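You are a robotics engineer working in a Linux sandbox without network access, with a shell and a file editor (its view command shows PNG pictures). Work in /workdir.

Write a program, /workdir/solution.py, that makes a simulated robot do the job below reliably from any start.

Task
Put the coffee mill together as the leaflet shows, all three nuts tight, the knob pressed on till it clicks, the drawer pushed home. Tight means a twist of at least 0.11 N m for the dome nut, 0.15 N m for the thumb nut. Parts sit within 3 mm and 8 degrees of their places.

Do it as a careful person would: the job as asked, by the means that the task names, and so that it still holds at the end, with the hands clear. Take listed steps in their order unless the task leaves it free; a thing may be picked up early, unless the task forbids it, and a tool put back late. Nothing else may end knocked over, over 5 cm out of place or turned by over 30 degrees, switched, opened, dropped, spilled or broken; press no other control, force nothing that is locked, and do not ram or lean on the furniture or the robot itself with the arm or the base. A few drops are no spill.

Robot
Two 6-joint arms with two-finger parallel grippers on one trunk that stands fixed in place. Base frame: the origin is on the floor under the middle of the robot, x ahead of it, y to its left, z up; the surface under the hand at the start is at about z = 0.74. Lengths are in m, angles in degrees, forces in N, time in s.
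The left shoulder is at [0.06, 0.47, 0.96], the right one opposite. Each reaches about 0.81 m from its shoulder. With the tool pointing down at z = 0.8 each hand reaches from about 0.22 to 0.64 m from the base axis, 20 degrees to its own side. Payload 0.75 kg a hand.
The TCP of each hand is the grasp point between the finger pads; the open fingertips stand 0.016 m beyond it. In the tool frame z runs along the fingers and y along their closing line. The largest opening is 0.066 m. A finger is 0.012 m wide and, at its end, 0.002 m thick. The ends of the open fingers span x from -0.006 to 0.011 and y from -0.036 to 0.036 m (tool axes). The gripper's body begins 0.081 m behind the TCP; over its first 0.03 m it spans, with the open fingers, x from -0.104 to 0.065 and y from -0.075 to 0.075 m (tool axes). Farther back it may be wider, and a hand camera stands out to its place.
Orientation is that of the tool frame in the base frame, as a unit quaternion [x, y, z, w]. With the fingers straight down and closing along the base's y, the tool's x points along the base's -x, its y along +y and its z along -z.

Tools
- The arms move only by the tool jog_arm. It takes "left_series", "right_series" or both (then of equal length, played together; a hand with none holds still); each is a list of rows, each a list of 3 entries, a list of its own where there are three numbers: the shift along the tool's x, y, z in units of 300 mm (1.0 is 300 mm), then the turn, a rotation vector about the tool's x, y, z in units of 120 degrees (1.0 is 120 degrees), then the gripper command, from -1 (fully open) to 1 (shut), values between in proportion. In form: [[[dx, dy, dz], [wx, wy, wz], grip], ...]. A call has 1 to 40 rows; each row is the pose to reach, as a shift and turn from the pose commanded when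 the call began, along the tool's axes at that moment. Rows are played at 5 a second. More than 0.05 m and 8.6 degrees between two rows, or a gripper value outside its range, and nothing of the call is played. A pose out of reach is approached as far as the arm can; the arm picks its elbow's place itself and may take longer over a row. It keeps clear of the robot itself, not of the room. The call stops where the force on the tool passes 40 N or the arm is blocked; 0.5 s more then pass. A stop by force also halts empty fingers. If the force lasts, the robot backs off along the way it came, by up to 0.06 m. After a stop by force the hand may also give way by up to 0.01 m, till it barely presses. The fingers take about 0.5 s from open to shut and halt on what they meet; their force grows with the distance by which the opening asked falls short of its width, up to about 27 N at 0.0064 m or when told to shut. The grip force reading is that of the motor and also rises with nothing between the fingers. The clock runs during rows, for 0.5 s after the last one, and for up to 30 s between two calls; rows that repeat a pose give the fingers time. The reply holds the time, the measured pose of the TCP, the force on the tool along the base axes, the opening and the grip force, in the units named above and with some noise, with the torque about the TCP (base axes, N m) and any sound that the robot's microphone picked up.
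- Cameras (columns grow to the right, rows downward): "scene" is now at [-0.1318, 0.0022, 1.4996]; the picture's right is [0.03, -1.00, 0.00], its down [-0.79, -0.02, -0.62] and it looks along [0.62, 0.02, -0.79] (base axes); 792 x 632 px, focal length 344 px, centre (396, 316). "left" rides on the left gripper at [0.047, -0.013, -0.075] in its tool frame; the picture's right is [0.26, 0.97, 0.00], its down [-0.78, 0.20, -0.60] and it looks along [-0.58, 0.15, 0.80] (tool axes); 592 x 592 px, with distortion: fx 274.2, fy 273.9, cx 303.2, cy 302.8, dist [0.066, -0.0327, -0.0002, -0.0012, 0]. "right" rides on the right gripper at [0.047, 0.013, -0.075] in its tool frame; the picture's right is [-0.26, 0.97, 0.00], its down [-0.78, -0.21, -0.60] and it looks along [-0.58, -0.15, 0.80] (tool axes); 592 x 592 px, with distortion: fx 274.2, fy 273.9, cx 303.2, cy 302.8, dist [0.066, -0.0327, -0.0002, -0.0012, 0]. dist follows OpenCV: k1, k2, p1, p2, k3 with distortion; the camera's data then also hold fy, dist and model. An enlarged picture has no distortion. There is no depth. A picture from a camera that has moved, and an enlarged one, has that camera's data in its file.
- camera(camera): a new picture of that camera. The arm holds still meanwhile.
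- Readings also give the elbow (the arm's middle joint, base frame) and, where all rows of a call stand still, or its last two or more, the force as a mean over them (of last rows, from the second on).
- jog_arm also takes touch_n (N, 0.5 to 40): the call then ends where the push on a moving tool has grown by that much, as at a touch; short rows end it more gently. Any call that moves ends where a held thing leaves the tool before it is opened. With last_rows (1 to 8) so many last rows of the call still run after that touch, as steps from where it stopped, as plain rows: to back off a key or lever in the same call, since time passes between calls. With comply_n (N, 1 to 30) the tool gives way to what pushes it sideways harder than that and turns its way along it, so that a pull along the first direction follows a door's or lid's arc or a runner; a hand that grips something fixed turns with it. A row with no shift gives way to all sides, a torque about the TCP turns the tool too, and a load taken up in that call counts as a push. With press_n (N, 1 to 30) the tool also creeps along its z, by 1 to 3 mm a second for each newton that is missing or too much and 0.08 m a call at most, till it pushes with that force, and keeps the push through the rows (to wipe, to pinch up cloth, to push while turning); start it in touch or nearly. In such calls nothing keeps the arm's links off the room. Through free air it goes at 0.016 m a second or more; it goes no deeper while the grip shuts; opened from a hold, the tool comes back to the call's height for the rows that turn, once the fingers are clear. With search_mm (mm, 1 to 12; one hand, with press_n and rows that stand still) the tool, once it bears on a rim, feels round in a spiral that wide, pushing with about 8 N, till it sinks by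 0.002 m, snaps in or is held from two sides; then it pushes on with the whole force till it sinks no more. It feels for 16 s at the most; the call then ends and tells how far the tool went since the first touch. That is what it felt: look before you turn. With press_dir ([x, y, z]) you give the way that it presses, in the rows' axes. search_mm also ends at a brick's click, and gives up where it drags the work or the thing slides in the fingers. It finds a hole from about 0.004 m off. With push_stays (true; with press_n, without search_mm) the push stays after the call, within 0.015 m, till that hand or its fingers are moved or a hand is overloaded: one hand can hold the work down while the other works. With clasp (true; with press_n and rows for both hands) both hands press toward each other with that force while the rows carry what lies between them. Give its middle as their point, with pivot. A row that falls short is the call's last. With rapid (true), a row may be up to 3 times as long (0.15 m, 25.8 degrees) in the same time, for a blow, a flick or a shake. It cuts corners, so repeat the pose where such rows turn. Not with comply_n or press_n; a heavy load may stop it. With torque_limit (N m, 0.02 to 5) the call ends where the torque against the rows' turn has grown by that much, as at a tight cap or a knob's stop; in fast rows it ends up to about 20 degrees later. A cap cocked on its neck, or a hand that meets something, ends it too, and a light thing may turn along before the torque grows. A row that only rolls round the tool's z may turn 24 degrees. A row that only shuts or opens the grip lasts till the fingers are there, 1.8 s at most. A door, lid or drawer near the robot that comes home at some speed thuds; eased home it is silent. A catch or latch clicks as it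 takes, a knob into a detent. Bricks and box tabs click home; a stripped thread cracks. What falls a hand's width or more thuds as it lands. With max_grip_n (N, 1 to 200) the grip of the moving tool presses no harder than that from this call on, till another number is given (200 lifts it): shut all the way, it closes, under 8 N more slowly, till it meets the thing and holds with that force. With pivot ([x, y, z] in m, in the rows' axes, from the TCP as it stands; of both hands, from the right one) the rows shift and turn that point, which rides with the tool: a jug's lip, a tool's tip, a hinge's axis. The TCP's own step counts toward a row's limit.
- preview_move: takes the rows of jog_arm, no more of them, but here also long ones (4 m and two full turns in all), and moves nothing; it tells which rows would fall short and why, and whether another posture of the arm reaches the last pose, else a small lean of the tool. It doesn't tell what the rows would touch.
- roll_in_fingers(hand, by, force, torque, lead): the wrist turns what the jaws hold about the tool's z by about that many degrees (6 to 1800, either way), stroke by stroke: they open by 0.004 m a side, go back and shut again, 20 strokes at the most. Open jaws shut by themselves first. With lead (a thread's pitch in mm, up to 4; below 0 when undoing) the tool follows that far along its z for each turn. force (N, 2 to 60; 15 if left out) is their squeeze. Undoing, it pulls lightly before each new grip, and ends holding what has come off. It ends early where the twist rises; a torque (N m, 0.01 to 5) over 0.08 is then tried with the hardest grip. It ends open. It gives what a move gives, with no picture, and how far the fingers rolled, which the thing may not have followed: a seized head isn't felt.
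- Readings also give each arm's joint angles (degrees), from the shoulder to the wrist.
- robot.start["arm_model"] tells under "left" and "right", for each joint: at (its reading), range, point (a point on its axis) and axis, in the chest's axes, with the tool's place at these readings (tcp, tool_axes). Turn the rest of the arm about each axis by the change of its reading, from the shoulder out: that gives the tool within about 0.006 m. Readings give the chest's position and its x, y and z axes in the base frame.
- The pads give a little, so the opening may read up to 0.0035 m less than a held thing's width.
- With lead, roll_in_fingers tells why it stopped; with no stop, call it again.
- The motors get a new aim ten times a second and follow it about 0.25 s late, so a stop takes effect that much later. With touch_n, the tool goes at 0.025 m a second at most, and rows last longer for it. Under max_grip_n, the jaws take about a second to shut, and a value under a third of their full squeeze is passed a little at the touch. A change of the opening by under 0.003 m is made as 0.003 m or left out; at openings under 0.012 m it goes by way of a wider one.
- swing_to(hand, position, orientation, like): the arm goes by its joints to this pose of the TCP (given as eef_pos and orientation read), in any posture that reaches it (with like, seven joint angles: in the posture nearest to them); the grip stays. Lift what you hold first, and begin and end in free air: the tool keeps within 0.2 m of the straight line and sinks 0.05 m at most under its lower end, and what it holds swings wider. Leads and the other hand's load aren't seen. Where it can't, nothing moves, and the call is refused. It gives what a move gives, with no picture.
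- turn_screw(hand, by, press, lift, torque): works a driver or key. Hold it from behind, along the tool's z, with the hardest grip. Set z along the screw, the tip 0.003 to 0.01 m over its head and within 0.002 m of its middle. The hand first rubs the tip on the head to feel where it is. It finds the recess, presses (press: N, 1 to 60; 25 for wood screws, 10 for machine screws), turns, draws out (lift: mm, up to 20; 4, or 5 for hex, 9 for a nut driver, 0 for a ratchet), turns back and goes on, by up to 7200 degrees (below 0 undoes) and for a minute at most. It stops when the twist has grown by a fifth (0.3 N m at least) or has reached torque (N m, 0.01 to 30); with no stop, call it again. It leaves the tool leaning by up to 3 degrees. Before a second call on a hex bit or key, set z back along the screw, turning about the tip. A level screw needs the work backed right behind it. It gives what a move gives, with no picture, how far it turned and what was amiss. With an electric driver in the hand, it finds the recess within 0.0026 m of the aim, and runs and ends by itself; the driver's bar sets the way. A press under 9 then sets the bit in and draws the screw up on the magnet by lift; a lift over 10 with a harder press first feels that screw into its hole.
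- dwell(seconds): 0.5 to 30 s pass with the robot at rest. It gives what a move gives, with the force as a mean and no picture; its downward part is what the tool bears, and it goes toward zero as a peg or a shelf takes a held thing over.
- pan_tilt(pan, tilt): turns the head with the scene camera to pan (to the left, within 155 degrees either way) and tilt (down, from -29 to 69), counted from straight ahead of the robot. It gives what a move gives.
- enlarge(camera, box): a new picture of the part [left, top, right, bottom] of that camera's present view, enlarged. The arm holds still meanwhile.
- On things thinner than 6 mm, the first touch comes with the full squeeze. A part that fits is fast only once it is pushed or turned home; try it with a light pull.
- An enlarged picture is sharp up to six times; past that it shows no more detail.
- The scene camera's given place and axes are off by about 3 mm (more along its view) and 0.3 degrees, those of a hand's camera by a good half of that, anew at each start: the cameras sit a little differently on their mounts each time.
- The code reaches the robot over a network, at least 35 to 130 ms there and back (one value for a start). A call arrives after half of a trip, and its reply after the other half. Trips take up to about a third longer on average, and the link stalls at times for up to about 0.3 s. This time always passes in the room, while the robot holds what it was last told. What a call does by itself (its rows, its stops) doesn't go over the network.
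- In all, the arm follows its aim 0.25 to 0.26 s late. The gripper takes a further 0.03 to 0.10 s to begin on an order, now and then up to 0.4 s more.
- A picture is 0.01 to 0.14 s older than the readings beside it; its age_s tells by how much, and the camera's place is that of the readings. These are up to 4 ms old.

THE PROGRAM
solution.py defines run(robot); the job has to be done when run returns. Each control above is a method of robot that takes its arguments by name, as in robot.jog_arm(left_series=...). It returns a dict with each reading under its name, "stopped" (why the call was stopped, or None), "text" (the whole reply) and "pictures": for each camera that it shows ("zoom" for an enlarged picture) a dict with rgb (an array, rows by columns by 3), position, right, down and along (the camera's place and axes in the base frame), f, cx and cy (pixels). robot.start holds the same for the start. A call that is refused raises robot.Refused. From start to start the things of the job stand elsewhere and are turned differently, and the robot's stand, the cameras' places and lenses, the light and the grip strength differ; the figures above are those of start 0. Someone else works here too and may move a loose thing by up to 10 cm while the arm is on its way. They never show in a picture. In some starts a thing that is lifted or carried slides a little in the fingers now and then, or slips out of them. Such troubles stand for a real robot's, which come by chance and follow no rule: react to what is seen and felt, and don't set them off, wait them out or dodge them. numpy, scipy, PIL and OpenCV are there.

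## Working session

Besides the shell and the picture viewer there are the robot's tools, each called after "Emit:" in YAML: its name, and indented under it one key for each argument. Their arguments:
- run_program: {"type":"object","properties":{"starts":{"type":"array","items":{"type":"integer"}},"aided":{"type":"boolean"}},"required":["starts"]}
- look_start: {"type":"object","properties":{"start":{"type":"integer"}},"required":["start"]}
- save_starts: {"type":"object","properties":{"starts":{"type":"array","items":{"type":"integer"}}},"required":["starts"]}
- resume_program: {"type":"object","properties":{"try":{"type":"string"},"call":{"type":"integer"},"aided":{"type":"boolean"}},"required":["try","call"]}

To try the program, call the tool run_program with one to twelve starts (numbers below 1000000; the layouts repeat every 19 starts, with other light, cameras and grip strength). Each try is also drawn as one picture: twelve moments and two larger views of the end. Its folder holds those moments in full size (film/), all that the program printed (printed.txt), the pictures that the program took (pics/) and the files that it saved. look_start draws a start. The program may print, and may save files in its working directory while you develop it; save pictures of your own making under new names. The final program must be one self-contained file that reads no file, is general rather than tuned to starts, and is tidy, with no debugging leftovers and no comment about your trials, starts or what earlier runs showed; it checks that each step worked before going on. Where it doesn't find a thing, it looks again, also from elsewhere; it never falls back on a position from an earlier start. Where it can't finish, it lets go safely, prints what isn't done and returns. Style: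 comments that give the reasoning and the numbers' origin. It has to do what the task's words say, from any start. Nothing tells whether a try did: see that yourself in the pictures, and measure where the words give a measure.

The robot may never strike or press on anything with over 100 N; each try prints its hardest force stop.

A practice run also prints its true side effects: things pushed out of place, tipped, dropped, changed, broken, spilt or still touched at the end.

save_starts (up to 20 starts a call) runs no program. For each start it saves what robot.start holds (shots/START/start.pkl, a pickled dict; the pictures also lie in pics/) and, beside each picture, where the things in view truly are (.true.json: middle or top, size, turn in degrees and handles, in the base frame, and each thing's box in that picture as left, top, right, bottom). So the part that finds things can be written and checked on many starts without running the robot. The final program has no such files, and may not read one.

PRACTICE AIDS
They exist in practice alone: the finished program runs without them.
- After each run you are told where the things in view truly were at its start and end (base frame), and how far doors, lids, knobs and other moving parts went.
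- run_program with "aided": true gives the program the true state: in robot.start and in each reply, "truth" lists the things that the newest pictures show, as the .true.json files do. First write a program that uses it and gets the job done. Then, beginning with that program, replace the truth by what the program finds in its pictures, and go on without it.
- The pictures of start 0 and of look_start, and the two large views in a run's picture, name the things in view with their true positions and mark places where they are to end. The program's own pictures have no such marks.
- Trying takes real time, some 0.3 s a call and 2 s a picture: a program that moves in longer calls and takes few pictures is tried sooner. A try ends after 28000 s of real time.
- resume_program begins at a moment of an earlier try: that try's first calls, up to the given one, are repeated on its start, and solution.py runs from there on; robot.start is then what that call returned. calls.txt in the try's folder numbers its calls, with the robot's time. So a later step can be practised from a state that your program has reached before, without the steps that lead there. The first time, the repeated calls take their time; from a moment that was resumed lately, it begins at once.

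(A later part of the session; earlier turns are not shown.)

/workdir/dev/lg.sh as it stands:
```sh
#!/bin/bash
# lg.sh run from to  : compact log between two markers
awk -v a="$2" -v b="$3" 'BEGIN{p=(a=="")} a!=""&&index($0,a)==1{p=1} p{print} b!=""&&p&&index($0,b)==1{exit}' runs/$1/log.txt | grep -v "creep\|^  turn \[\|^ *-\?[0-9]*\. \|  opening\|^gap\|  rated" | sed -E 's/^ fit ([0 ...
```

```bash
cd /workdir; bash dev/lg.sh 050_start40 "=== s11" "Not done" 200 | grep -v creep | head -90; cat src/f_bench.py
```

```text
=== s11 at call 748 t 1095.9 cpu 148
plan dome nut right 0.33 tilt 10 10
F102 c750 t1102 dome:0.95(345)
F103 c753 t1105 dome:0.94(346)
pick dome nut right miss [ 0.3 -0.2 -0.8] [0.1 0.1 0.1]
F104 c761 t1113 dome:0.85(275)
F105 c764 t1117 case:0.94(296)/1.00(72) crank:0.93(196)/0.75(228) collar:0.97(67)/0.76(156) dome:0.95(116)/0.92(276) thumb:0.93(81)/0.00(0) thumb:0.90(78)/0.00(0) 
F106 c771 t1124 case:0.97(299)/1.00(15) crank:0.90(204)/0.63(194) collar:0.97(70)/0.72(150) dome:0.95(116)/0.91(276) thumb:0.91(88)/0.00(0) thumb:0.93(84)/0.00(0) 
height dome nut [-0.6 -0.3 24.9] 0.3 0
gate [-0.5 0.4 0.2]
left -0.3 [3.9 6.5 6.7]
F107 c782 t1135 case:0.92(285)/0.00(0) crank:0.87(179)/0.59(123) collar:0.98(61)/0.74(116) dome:0.94(116)/0.88(276) thumb:0.84(98)/0.00(0) thumb:0.94(93)/0.00(0) 
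height dome nut [-0.1 0.3 6. ] 0.2 0
height dome nut [-0.1 0.3 6. ] 0.2 0
F108 c787 t1142 case:0.96(305)/0.56(32) crank:0.84(153)/0.57(87) collar:0.95(57)/0.67(110) dome:0.93(121)/0.90(346) thumb:0.90(79)/0.00(0) thumb:0.92(76)/0.00(0) 
height dome nut [0. 0.1 6.5] 0.4 0
=== dome_on at call 787 t 1142.8 cpu 163
Trouble: no hand reaches the dome nut upright.
crank seen 3 47 -15
F109 c807 t1170 case:0.95(369)/1.00(35) crank:0.82(179)/0.62(100) collar:0.92(53)/0.66(129) dome:0.94(108)/0.91(347) thumb:0.89(74)/0.00(0) thumb:0.90(70)/0.00(0) 
height dome nut [-0. 0.2 6.2] 0.6 0
=== dome_on at call 807 t 1170.2 cpu 174
Trouble: no hand reaches the dome nut upright.
crank seen 3 71 -11
F110 c827 t1197 case:0.95(372)/1.00(32) crank:0.89(232)/0.76(114) collar:0.91(54)/0.69(126) dome:0.90(111)/0.91(346) thumb:0.88(76)/0.00(0) thumb:0.92(72)/0.00(0) 
height dome nut [-0. 0.2 6.2] 0.6 0
=== dome_on at call 827 t 1197.2 cpu 186
Trouble: no hand reaches the dome nut upright.
crank seen 3 68 -13
F111 c847 t1223 case:0.97(380)/1.00(31) crank:0.88(239)/0.80(115) collar:0.92(53)/0.71(127) dome:0.88(110)/0.91(346) thumb:0.92(75)/0.00(0) thumb:0.92(71)/0.00(0) 
height dome nut [0. 0.1 6.3] 0.5 0
=== dome_on at call 847 t 1223.9 cpu 196
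Trouble: no hand reaches the dome nut upright.
Not done: the dome nut tight, the knob pressed on, the drawer pushed home.


# ---------------------------------------------------------------- what the robot knows

class Thing:
    """A thing on the table, in a hand or in the mill. local is its pose in its parent's frame."""

    def __init__(self, kind, local=None):
        self.kind, self.local, self.parent = kind, local, None

    @property
    def pose(self):
        return self.local if self.parent is None else self.parent.pose @ self.local

    @property
    def piece(self):
        return self.kind.shape, self.pose

    @property
    def corners(self):
        return carry(self.pose, self.kind.shape.corners)

    def attach(self, parent):
        self.local = self.pose if parent is None else inv(parent.pose) @ self.pose
        self.parent = parent

    def rides_on(self, other):
        return self is other or self.parent is other or isinstance(self.parent, Thing) and self.parent.rides_on(other)


class Doubt:
    """How far a thing may be from where it is believed: shifts in mm and turns in degrees about
    the pivot, all in its parent's frame."""

    def __init__(self, thing, shifts, turns, pivot=None):
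        self.thing, self.pivot = thing, pivot
        six = np.r_[np.ones(3) * shifts * MM, np.ones(3) * turns * DEG]
        self.axes, self.spread = np.eye(6)[six > 0], six[six > 0]

    def local(self, x):
        return nudged(self.thing.local, x @ self.axes, self.pivot)


class Bench:
    """The things and the arms: measures them, and moves the arms clear of them."""

    # The robot's own platform overhangs the table, and a wall stands close on its right.
    PLATFORM_X, PLATFORM_Z, WALL_Y = 0.185, 0.83, -0.6

    def __init__(self, robot):
        self.robot = robot
        self.arms = [Arm(robot, side) for side in ("left", "right")]
        self.things = []
        self.scene_error = np.eye(4)  # takes the scene camera's places to the hands'
        self.facing = 0.0  # the evidence that the drawer's opening is on the side where it is believed to be

    def the(self, kind):
        return next(thing for thing in self.things if thing.kind is kind)

    def tell(self, reply):
        for arm in self.arms:
            arm.note(reply)

    @property
    def placed(self):
        return [thing for thing in self.things if thing.local is not None]

    def other(self, arm):
        return self.arms[arm is self.arms[0]]

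    # -------- measuring

    def snap(self, arm, points=None):
        """A picture by the hand camera, enlarged round the points if there are any."""
        if points is None:
            picture = Picture(self.robot.camera(camera=arm.side)["pictures"][arm.side])
        else:
            pixels = arm.lens.pixels(carry(inv(arm.pose @ arm.mount), points))
            # Enlarging by more than six shows no more detail.
            size = int(np.clip(np.ptp(pixels, axis=0).max() + 16, arm.lens.size[0] / 6, arm.lens.size[0]))
            corner = np.clip((pixels.min(0) + pixels.max(0) - size) / 2, 0, arm.lens.size - size).astype(int)
            box = [*corner.tolist(), *(corner + size).tolist()]
            picture = Picture(self.robot.enlarge(camera=arm.side, box=box)["pictures"]["zoom"])
        arm.settle(picture.given @ inv(arm.given_mount))
        other = self.other(arm)
        picture.pose, picture.fingers = arm.pose @ arm.mount, arm.pieces(arm.pose, arm.gap)[:2] + other.pieces(other.pose, other.gap)
        return picture

    def measure(self, pictures, doubts):
        """Fit the doubted things, with all that rides on them, to the pictures. Tells for each of them
        what share of its edges was found."""
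        ends = np.cumsum([len(doubt.spread) for doubt in doubts])
        slots = {doubt.thing: (doubt, slice(end - len(doubt.spread), end)) for doubt, end in zip(doubts, ends)}
        spread = np.concatenate([doubt.spread for doubt in doubts])

        def where(thing, x):
            local = slots[thing][0].local(x[slots[thing][1]]) if thing in slots else thing.local
            return local if thing.parent is None else where(thing.parent, x) @ local

        def share(own):
            return np.average([sight.support for sight in own], weights=[len(sight.points) + 1e-6 for sight in own])

        sights = {thing: [] for thing in self.placed if any(thing.rides_on(root) for root in slots)}
        for picture in pictures:
            back = inv(picture.pose)
            places = {thing: lambda x, thing=thing, back=back: back @ where(thing, x) for thing in self.placed}
            hands = [(shape, lambda x, at=back @ at: at, 0.3 * MM) for shape, at in picture.fingers]
            for thing, own in sights.items():
                screens = [(t.kind.shape, place, 0.4 * MM) for t, place in places.items() if t is not thing]
                view = picture.coarse(thing.pose[:3, 3], thing.kind.shape.rough)
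                own.append(Sight(view, thing.kind.shape, places[thing], screens + hands))
        x = np.zeros(len(spread))
        for root, (_, slot) in slots.items():
            riders = [sight for thing, own in sights.items() if thing.rides_on(root) for sight in own]
            x = search(riders, x, np.diag(spread)[slot])
        x, _ = refine(sum(sights.values(), []), x, spread)
        self.fitted(pictures, sights, x, slots)  # dev
        for thing, (doubt, slot) in slots.items():
            thing.local = doubt.local(x[slot])
        found, case = {thing: share(own) for thing, own in sights.items()}, self.the(CASE)
        if case in found:
            if found[case] > 0.6:
                self.see_opening(pictures[0])
            # From some sides the case shows few clear edges, so what is in it speaks for it too.
            found[case] = max(found[case], share([s for thing, own in sights.items() if thing.rides_on(case) for s in own]) - 0.1)
        return found

    def sight(self, picture, shape, at, but=(), solid=True):
        """The edges that a shape at a pose would show past the hands and all things but some."""
        back = inv(picture.pose)
        screens = [(other, lambda x, there=back @ there: there, -0.5 * MM) for other, there in self.obstacles(*but) + picture.fingers]
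        sight = Sight(picture, shape, lambda x: back @ at, screens, solid)
        sight.sample(NONE)
        return sight

    def shown(self, picture, shape, at, *but):
        """The share of a shape's edges in a picture that nothing else hides."""
        bare, screened = Sight(picture, shape, lambda x: inv(picture.pose) @ at), self.sight(picture, shape, at, but)
        for sight in (bare, screened):
            sight.sample(NONE, 10 ** 4)
        return len(screened.points) / (len(bare.points) + 1)

    def see_opening(self, picture):
        """The case's two long walls differ only by the opening. Weigh what the picture shows of them."""
        for sign, turn in ((1, 0), (-1, np.pi)):
            sight = self.sight(picture, OPENING, self.the(CASE).pose @ spin(z=turn), solid=False)
            self.facing += sign * len(sight.points) * (sight.likeness(NONE, 2)[0] - 0.35)
            if len(sight.points): print('  opening', sign, len(sight.points), sight.likeness(NONE, 2)[0].round(2), round(self.facing))  # dev

    def face_case(self):
        """Turn the case's frame about if the opening has shown up on the other side."""
        case = self.the(CASE)
        if self.facing < 0:
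            self.facing, case.local = -self.facing, case.local @ spin(z=np.pi)
            for thing in self.things:
                if thing.parent is case:
                    thing.local = spin(z=np.pi) @ thing.local

    def evidence(self, picture, shape, places, but):
        """How much a picture speaks for a shape at each of the poses; 0 where it would be hidden."""
        sights = [self.sight(picture, shape, at, [but]) for at in places]
        moves = np.array(list(product((-3, 0, 3), repeat=2)))
        return np.array([len(sight.points) * (sight.likeness(NONE, 2, moves).max() - 0.3) for sight in sights])

    # -------- keeping clear

    def obstacles(self, *but):
        return [thing.piece for thing in self.placed if not any(thing.rides_on(other) for other in but)]

    def clearance(self, arm, q, gap, obstacles, enough):
        """Room round an arm with its load: to the table, and to everything else."""
        pieces = arm.body(q, gap)
        pieces += [(thing.kind.shape, arm.links.forward(q) @ thing.local) for thing in self.things if thing.parent is arm]
        x, y, z = np.vstack([carry(at, shape.corners) for shape, at in pieces]).T
        room = min(np.maximum(x - self.PLATFORM_X, z - self.PLATFORM_Z).min(), y.min() - self.WALL_Y, enough)
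        return z.min() - TABLE, gap_between(pieces, obstacles, room)

    def travel(self, arm, tool, alone=True):
        """Take an arm to a tool pose by its joints, raised as far as it takes to pass over everything.
        It always ends by lowering, which leaves the shoulder ready for a descent."""
        other = self.other(arm)
        if alone:
            self.park(other)
        first, last = arm.posture, arm.reach(tool)
        obstacles = self.obstacles(arm) + other.body(other.posture, other.gap)

        def room(q):
            return min(self.clearance(arm, q, max(arm.gap, arm.opening), obstacles, 0.03))

        def leg(a, b, wanted):
            """The postures between a and b, 3 degrees apart in the main joints, if they all have that room."""
            path = np.linspace(a, b, int(np.abs((b - a) * [1, 1, 1, 0.5, 0.5, 0.25]).max() / DEG / 3) + 2)
            return list(path) if all(room(q) > wanted for q in path[1:]) else None

        def lifts(q, wanted, least):
            """Ways up from a posture: straight where the arm reaches that, and by the shoulder alone."""
            tops = [(rise, top) for rise in (0, 0.03, 0.07, 0.12, 0.18)[least:] for top in (
                arm.links.inverse(shift(z=rise) @ arm.links.forward(q)), q + arm.SHOULDER * rise / 0.42)[:1 + (rise > 0)]]
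            ways = [(rise, leg(q, top, wanted)) for rise, top in tops if arm.links.margin(top - arm.zero) > 0 or not rise]
            return [(rise, way) for rise, way in ways if way]

        # On the way across, the arm may be up to 20 mm off its path.
        ends = room(first) - 0.004, room(last) - 0.004
        for wanted in (0.025, 0.012, min(0.006, *ends)):
            ways = product(lifts(first, min(wanted, ends[0]), 0), lifts(last, min(wanted, ends[1]), 1))
            for (_, up), (_, down) in sorted(ways, key=lambda way: (way[0][0] + way[1][0]) * (1 if wanted > 0.01 else -1)):
                across = leg(up[-1], down[-1], wanted)
                if across:
                    return arm.follow(up[1:] + across[1:-1] + down[::-1])
        raise Trouble(f"no free way for the {arm.side} arm")

    def retreat(self, arm, least=0.02):
        """Go straight up till the hand and its load are well clear of everything."""
        obstacles = self.obstacles(arm)
        for height in np.arange(least, 0.17, 0.01):
            q = arm.links.inverse(shift(z=height) @ arm.pose)
            if np.isnan(q).any() or min(self.clearance(arm, q, arm.OPEN, obstacles, 0.02)) >= 0.02:
                break
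        arm.rise(height)

    @staticmethod
    def withdraw(arm):
        """Draw the fingers back along their length."""
        arm.line(arm.pose @ shift(z=-0.05), 0.06)

    @staticmethod
    def parking(arm):
        """High up beside the work, where the hand hides nothing from the scene camera."""
        return standing(0.4, 0.43 * np.sign(arm.links.shoulder[1]), TABLE + 0.31) @ spin(y=np.pi)

    def parked(self, arm):
        return norm(offset(arm.pose, self.parking(arm)) * [1, 1, 1, 0.1, 0.1, 0.1]) < 0.05

    def park(self, arm):
        if not self.parked(arm):
            self.travel(arm, self.parking(arm), alone=False)

    def viewpoint(self, arm, point, distance, turn=0.0, tilt=20 * DEG):
        """A tool pose that points at point from a distance, or a little more if there is no room, with
        its azimuth about turn off the line from the shoulder and about that tilt. None if there is none."""
        way = point - arm.links.shoulder
        wishes = sorted(product(np.arange(-90, 91, 15) * DEG, np.arange(-20, 61, 10) * DEG),
                        key=lambda w: 0.5 * (w[0] - turn) ** 2 + (w[1] - tilt) ** 2)
        obstacles = self.obstacles(arm)
        for more, (azimuth, lean) in product((0, 0.03, 0.06), wishes):
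            tool = standing(*point, np.arctan2(way[1], way[0]) + azimuth) @ spin(y=np.pi - lean) @ shift(z=-distance - more)
            if arm.strain(tool) < 2.5 and min(self.clearance(arm, arm.reach(tool), arm.OPEN, obstacles, 0.04)) > 0.03:
                return tool
        return None

    # -------- calibration

    def calibrate(self):
        """The joints read up to a few degrees wrong, by the same amount throughout. Each hand looks at
        the case from three sides; the offsets are those that make all views agree that it stands
        level on the table, near where the scene camera saw it."""
        case = self.the(CASE)
        seen, views = case.local, []
        for arm in self.arms:
            count = 0
            for turn, tilt in ((0, 25), (45, 15), (-45, 30), (0, 10), (20, 40)):
                tool = self.viewpoint(arm, carry(case.local, [0, 0, 0.08]), 0.15, turn * DEG, tilt * DEG)
                if count == 3 or tool is None:
                    break
                self.travel(arm, tool)
                picture, before = self.snap(arm), case.local
                wrist = carry(arm.pose, [0, 0, -arm.links.hand])
                doubt = Doubt(case, 4, 1.0, carry(before, [0, 0, 0.08])) if count else Doubt(case, 6, 3, wrist)
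                support = self.measure([picture], [doubt])[case]
                found, case.local = inv(arm.pose) @ case.local, before
                if support > 0.6:
                    count += 1
                    views.append((arm, arm.read, arm.joints, found))
                    case.local = self.solve_offsets(views, seen)
            if count < 2:
                raise Trouble(f"the {arm.side} camera does not make out the case")
        self.scene_error = shift(*offset(seen, case.local)[:2])
        for thing in self.placed:
            if thing is not case:
                thing.local = self.scene_error @ thing.local

    def solve_offsets(self, views, seen):
        def case_at(x):
            return nudged(seen, np.r_[x[12:14], 0, 0, 0, x[14]])

        def errors(x):
            zeros = dict(zip(self.arms, x[:12].reshape(2, 6)))
            misses = [offset(case_at(x), arm.corrected(read, joints, zeros[arm]) @ found)
                      for arm, read, joints, found in views]
            # A view is good to about 1 mm and 0.35 degrees.
            return np.r_[x / spread, np.ravel(np.array(misses) / ([MM] * 3 + [0.35 * DEG] * 3))]

        spread = np.r_[np.tile([0.5, 0.5, 0.5, 3, 3, 3], 2) * DEG, 7 * MM, 7 * MM, DEG]
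        result = least_squares(errors, np.zeros(15), x_scale=spread, loss="soft_l1", f_scale=2)
        print('calib', (result.x[:12] / DEG).round(2), (result.x[12:14] / MM).round(1), result.fun[15:].reshape(-1, 6)[-1].round(1))  # dev
        for arm, zero in zip(self.arms, result.x[:12].reshape(2, 6)):
            arm.zero = zero
            arm.settle(arm.read)
        return case_at(result.x)
```

```bash
cd /workdir; for f in runs/050_start53/state_s*.pkl; do echo -n "$(basename $f .pkl) $(date -r $f +%H:%M) | "; done; echo; grep "^===" runs/050_start53/log.txt | tr '\n' ';'; echo; cat src/i_spot.py
```

```text
state_s01 04:36 | state_s02 04:38 | state_s03 04:40 | state_s04 04:41 | state_s05 04:44 | state_s06 04:55 | state_s07 05:05 | state_s08 05:11 | state_s09 05:13 | state_s10 05:15 | state_s11 05:20 | state_s12 06:00 | state_s13 06:04 | state_s14 06:10 | 
=== s01 at call 25 t 53.6 cpu 20;=== s02 at call 46 t 90.1 cpu 28;=== s03 at call 92 t 132.0 cpu 34;=== s04 at call 151 t 186.1 cpu 41;=== s05 at call 206 t 240.3 cpu 49;=== s06 at call 369 t 523.8 cpu 82;=== s07 at call 472 t 736.7 cpu 100;=== s08 at call 570 t 822.8 cpu 112;=== s09 at call 609 t 863.4 cpu 121;=== s10 at call 654 t 909.1 cpu 130;=== s11 at call 724 t 986.6 cpu 147;=== dome_on at call 763 t 1034.3 cpu 164;=== s12 at call 1131 t 1603.8 cpu 230;=== s13 at call 1199 t 1698.2 cpu 253;=== s14 at call 1332 t 1837.6 cpu 273;


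# ---------------------------------------------------------------- the work spot

LEAD_IN = 0.035  # how far above the first touch a part is measured and lined up
# A thumb nut's fingers pass the hopper only within this turn of closing across the ear, camera outward.
THUMB_AZIMUTHS, THUMB_STROKE, DOME_STROKE = np.array([-6, 0, 6]) * DEG, 33 * DEG, 44 * DEG
DRAWER_HOME = shift(0, -0.062, 0.01)  # in the case's frame
DRAWER_DEPTH, DRAWER_LEFT, DRAWER_RUN_UP = 0.0865, 0.04, 0.022  # its box; what the push does of that; the way before the mouth
DRAWER_GRIPS = grips((0, 24, 27), 56.6, (90,), (28, 34, 40))  # leaning back so as to clear the hopper; the camera faces the case
# The open fingertips on the drawer's front, each side of its knob, with the hand leaning away from the case.
DRAWER_PUSHES = grips((0, -7.4, 18), 20, (90,), (36, 42, 48), TIPS - (5 * MM, 0, 0))
KNOB_PRESSES = grips((0, 0, 34), 0, tilts=(0, 15), pad=TIPS)


def nut_tools(x, z, turns):
    """Upright tool poses at a place in the case's frame, with the camera outward and turned from there."""
    return np.array([standing(x, 0, z, turn + np.pi * (x > 0)) @ spin(y=np.pi) for turn in turns])


def stroke_effort(arm, tools, stroke):
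    """The mean effort of strokes to both sides of each tool pose. The last joint cannot go on past its end."""
    effort = np.mean([Hands.effort(arm, tools @ spin(z=way * stroke), LEAD_IN) for way in (-1, 0, 1)], 0)
    return np.where(np.abs(arm.links.inverse(tools)[..., 5]) + stroke < np.pi, effort, np.inf)


def least_effort(arm, cases, *stages):
    """For each pose of the case, the mean effort over the stages with the best of the tool poses that each lists."""
    return np.mean([Hands.effort(arm, cases[:, None] @ tools, LEAD_IN) for tools in stages], 0).min(1)


def drawer_slant(arm, cases):
    """The share of the drawer's way that runs away from an arm's shoulder, for any array of the case's poses.
    It is taken at the wrist, which is 0.19 m before the case's middle while the drawer goes in."""
    outward = (cases @ shift(y=-0.19))[..., :2, 3] - arm.links.shoulder[:2]
    return (outward * cases[..., :2, 1]).sum(-1) / np.linalg.norm(outward, axis=-1)


def drawer_effort(arm, cases):
    """How hard an arm finds it to put the drawer in and push it home. That is done by a swing of the waist."""
    holds, pushes = (DRAWER_HOME @ np.array([grip.tool for grip in grips]) for grips in (DRAWER_GRIPS, DRAWER_PUSHES))
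    return (least_effort(arm, cases, shift(y=-DRAWER_DEPTH - DRAWER_RUN_UP) @ holds, shift(y=-DRAWER_LEFT) @ holds)
            + least_effort(arm, cases, shift(y=-DRAWER_LEFT - 0.02) @ pushes, pushes) / 2 + (drawer_slant(arm, cases) / 0.18) ** 2)


def level(goal, p):
    """The pose p slid over the table to the place and yaw of goal."""
    return nudged(p, np.r_[goal[:2, 3] - p[:2, 3], 0, 0, 0, wrap(yaw_of(goal) - yaw_of(p))])


class WorkSpot:
    """The arms reach down only onto a small part of the table, so the case is brought there first."""

    def __init__(self, hands):
        self.hands, self.bench, self.survey = hands, hands.bench, hands.survey
        self.case = self.bench.the(CASE)

    def costs(self, spots):
        """How hard the job is with the case at each of the spots. The nuts need the hand upright;
        the other parts should be in reach of both hands."""
        def strokes(x, z, turns, stroke):
            return np.min([stroke_effort(arm, spots[:, None] @ nut_tools(x, z, turns), stroke) for arm in arms], (0, 2))

        arms = self.bench.arms
        costs = sum(strokes(x, 0.111, THUMB_AZIMUTHS, THUMB_STROKE) for x in (-0.07, 0.07))
        costs += strokes(0, 0.185, np.arange(0, 360, 30) * DEG, DOME_STROKE)
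        # The opening had best face the hand that reaches the drawer: the finished mill hinders a handover.
        drawer = self.bench.the(DRAWER).local
        tools = (np.eye(4) if drawer is None else drawer) @ np.array([grip.tool for grip in DRAWER.grips])
        costs += np.min([drawer_effort(arm, spots) + min(Hands.effort(arm, tools, HOVER).min() / 3, 4) for arm in arms], 0)
        small = shift(z=0.176) @ np.array([grip.tool for grip in SPRING.grips])
        return costs + sum(np.minimum(least_effort(arm, spots, small), 3) for arm in arms)

    def runway_free(self, spot):
        """Whether the drawer can be lined up before the case without moving what is not the mill's."""
        drawer = spot @ DRAWER_HOME @ shift(y=-DRAWER_DEPTH - DRAWER_RUN_UP)
        fixed = [thing.piece for thing in self.bench.placed if not thing.kind.grips]
        return gap_between([(DRAWER.shape, drawer), (HAND, drawer @ DRAWER_GRIPS[0].tool)], fixed, 0.015) >= 0.015

    def sweep(self, goal):
        """Poses of the case as it is slid, with some more for the 15 degrees that it lags in a turn."""
        lag = spin(z=np.clip(-offset(self.case.pose, goal)[5], -15 * DEG, 15 * DEG))
        return [(CASE.shape, p @ turn) for p in between(self.case.pose, goal, 6) for turn in (np.eye(4), lag)]

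    def in_the_way(self, goal):
        sweep = self.sweep(goal)
        return [thing for thing in self.bench.placed if thing is not self.case and (
            gap_between([thing.piece], sweep[-2:-1], 0.03) < 0.03 or gap_between([thing.piece], sweep, 0.015) < 0.015)]

    @staticmethod
    def grown(spot, thing):
        """The tall parts that will be on the case at a spot by the time that a thing is needed."""
        count = 0 if thing.kind is CONE else 3 if thing.kind in (KNOB, DRAWER) else 2
        return [(kind.shape, spot @ shift(z=z)) for kind, z in ((CONE, 0.06), (HOPPER, 0.08), (CRANK, 0.152))[:count]]

    def make_room(self):
        """Move the parts away that no hand could get at once the mill has grown beside them."""
        for thing in self.bench.placed:
            if thing.kind.grips and thing is not self.case and norm(offset(thing.pose, self.case.pose)[:2]) < 0.28:
                grown = self.grown(self.case.pose, thing)
                target = Target([thing.pose], grips=thing.kind.grips_at(thing.pose), shun=grown + [self.case.piece])
                if self.hands.plan(thing, None, target, 4, alone=True) is None and self.hands.plan(thing, None, target._replace(shun=()), 4, alone=True):
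                    self.hands.set_aside(thing, shun=grown)

    def slide_plan(self, goal):
        """A grip with which one arm can slide the case all the way to goal, or None."""
        here = self.case.pose
        plan = self.hands.plan(self.case, here, Target([goal]), alone=True)
        if plan is not None:
            overshoot = spin(z=np.clip(offset(here, goal)[5], -20 * DEG, 20 * DEG))
            tools = np.array([here, *between(here, goal, 8), goal @ overshoot]) @ plan.grip.tool
            postures = plan.arm.links.inverse(tools)
            if np.isfinite(plan.arm.strain(tools)).all() and np.abs(np.diff(postures, axis=0)).max() < 90 * DEG:
                return plan
        return None

    def choose(self, slack):
        """How to slide the case next, and what is in the way; None if it stands within slack of the best."""
        def on_table(spot, margin):
            return self.survey.on_table(carry(spot, CASE.shape.corners), margin).all()

        here = self.case.pose
        spots = [standing(x, y, TABLE, (end + yaw) * DEG) for x in np.arange(0.3, 0.43, 0.02) for y in np.arange(-0.15, 0.151, 0.03)
                 for end in (0, 180) for yaw in range(-45, 46, 15)]
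        spots = np.array([spot for spot in spots if on_table(spot, 0.003) and self.runway_free(spot)])
        # The case will miss its spot by about 5 mm and 4 degrees.
        costs = np.mean([self.costs(shift(y=aside * MM) @ spots @ spin(z=turn * DEG)) for aside, turn in product((-5, 5), (-4, 4))], 0)
        if self.costs(here[None])[0] < costs.min() + slack and self.runway_free(here):
            return None
        costs += [3 * norm(step[:3]) + 0.4 * norm(step[3:]) for step in (offset(here, spot) for spot in spots)]
        # Where no arm can do it in one go, the case goes part of the way first.
        for share in ([1] * 6, [1, 1, 1, 0, 0, 0.5], [1, 1, 1, 0, 0, 0], [0.5] * 6):
            choices = []
            for index in np.argsort(costs)[:40]:
                if costs[index] > min([costs.min() + 2.5] + [cost for cost, *_ in choices]):
                    break
                goal = nudged(here, offset(here, spots[index]) * share)
                plan = self.slide_plan(goal)
                if plan is not None and on_table(goal, -0.015):
                    blockers = self.in_the_way(goal)
                    if all(thing.kind.grips for thing in blockers):
                        choices.append((costs[index] + 0.7 * len(blockers), plan, blockers))
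            if choices:
                return min(choices, key=lambda choice: choice[0])[1:]
        raise Trouble("no arm can move the case within reach")

    def place_case(self):
        """Slide the case to the work spot. It is too heavy to be lifted."""
        case = self.case
        for count in range(6):
            self.bench.face_case()
            choice = self.choose(1.5 + 0.7 * count)
            if choice is None:
                return self.make_room()
            plan, blockers = choice
            print('slide', plan.arm.side, plan.goal[:3, 3] / MM, yaw_of(plan.goal) / DEG, [t.kind.name for t in blockers])  # dev
            for thing in blockers:
                self.hands.set_aside(thing, self.sweep(plan.goal), self.grown(plan.goal, thing))
            self.hands.pick(case, plan)
            for _ in range(3):
                # The case turns less than the hand, so it is measured and the rest is made up.
                plan.arm.line(level(plan.goal, case.pose) @ inv(case.local), 0.06)
                if self.bench.measure([self.bench.snap(plan.arm)], [Doubt(case, 2, (1, 1, 8), PAD)])[case] < 0.5:
                    raise Trouble("the case slipped from the jaws")
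                if abs(offset(case.pose, plan.goal)[5]) < 4 * DEG:
                    break
            self.hands.release(case)
            case.local = standing(*case.local[:2, 3], TABLE, yaw_of(case.local))
            self.hands.close_look(plan.arm, case, 5)
        raise Trouble("the case does not get within reach")
```

```bash
cd /workdir; bash dev/lg.sh 050_start43 "=== s01" "Not done" 180 | grep -v "creep\|rated" | head -150
```

```text
=== s01 at call 27 t 65.5 cpu 30
slide left [340. 30. 740.] 45.0 ['knob', 'thumb nut', 'thumb nut']
F7 c30 t79 knob:0.29(400)
Trouble: the knob is not where it was seen.
slide left [340. 30. 740.] 44.99999999999999 ['knob', 'thumb nut', 'thumb nut']
F8 c71 t188 knob:0.92(400)
F9 c74 t190 knob:0.91(400)
pick knob left miss [-0.2 -1.2 3. ] [0.3 0.1 0.1]
F10 c84 t199 knob:0.86(395)
F11 c86 t206 knob:0.82(395)
down 3.723302437437792
F12 c99 t219 thumb:0.94(302)
F13 c102 t221 thumb:0.79(318)
pick thumb nut left miss [1.5 0.4 1.5] [0. 0.3 0.1]
F14 c112 t230 thumb:0.76(229)
F15 c114 t232 thumb:0.76(229)
down 3.9592269275957603
F16 c128 t251 thumb:0.97(274)
F17 c131 t253 thumb:0.79(297)
pick thumb nut right miss [-0.3 -0.2 -1.1] [ 0.1 -0.1 -0.2]
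F18 c139 t261 thumb:0.73(239)
F19 c141 t263 thumb:0.72(235)
down 2.2856456109157097
F20 c155 t283 case:0.99(386)
F21 c158 t286 case:0.99(359)
pick case left miss [ 0.9 -0.2 -0.4] [-0. -0.1 0.1]
F22 c167 t297 case:0.99(316)
F23 c171 t301 case:0.98(384)
slide right [340. 30. 740.] 45.0 []
F24 c174 t317 case:0.99(374)
F25 c177 t319 case:1.00(307)
pick case right miss [-0.1 -0.3 0.3] [ 0.1 -0. 0.2]
F26 c187 t328 case:1.00(242)
F27 c191 t332 case:0.99(355)
=== s02 at call 191 t 332.6 cpu 89
plan cone burr left 5.77 tilt 37 60
F28 c194 t359 
Trouble: the cone burr is not where it was seen.
relay cone burr left [613.3 225.7 755.5] 96 0.4
F29 c233 t463 
F30 c236 t466 
pick cone burr left miss [0.7 1.1 1.8] [-0.2 0.2 -0.1]
F31 c245 t474 
F32 c247 t477 
down 3.820689385209186
plan cone burr left 6.29 tilt 26 70
F33 c262 t504 
F34 c265 t507 
pick cone burr left miss [ 1.6 0.9 -0.3] [-0.3 0.3 -0. ]
F35 c273 t514 
F36 c276 t521 case:0.90(87)/0.95(131) 
F37 c282 t525 case:0.88(117)/0.94(171) 
height cone burr [ 0.2 1.2 28.3] 0.6 0
gate [ 0. -0. 0.6]
left 0.3 [-13.4 10.6 6.4]
F38 c302 t540 case:0.87(175)/0.96(202) 
height cone burr [0.3 0.3 0.2] 0.4 0
height cone burr [0.3 0.3 0.2] 0.4 0
F39 c307 t545 case:0.97(273)/0.96(205) 
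height cone burr [ 0.3 -0.1 0.7] 0.2 0
=== s03 at call 307 t 545.0 cpu 158
relay ring burr left [380. 300. 762.] 180 0.1
F40 c309 t557 
F41 c312 t559 
Trouble: the fingers met something above the ring burr.
relay ring burr left [380. 300. 762.] 180 0.1
F42 c334 t593 
F43 c337 t595 
Trouble: the fingers met something above the ring burr.
relay ring burr left [380. 300. 762.] 180 0.1
F44 c370 t665 
F45 c373 t667 
Trouble: the fingers met something above the ring burr.
relay ring burr left [380. 300. 762.] 180 0.1
F46 c412 t757 
F47 c415 t759 
pick ring burr left miss [-1.1 -1.4 -2.9] [ 0.4 -0.3 -0.1]
Trouble: the jaws missed the ring burr.
Not done: the ring burr put in, the hopper put in, the first thumb nut tight, the second thumb nut tight, the bush put in, the spring put in, the collar put in, the crank put in, t
```

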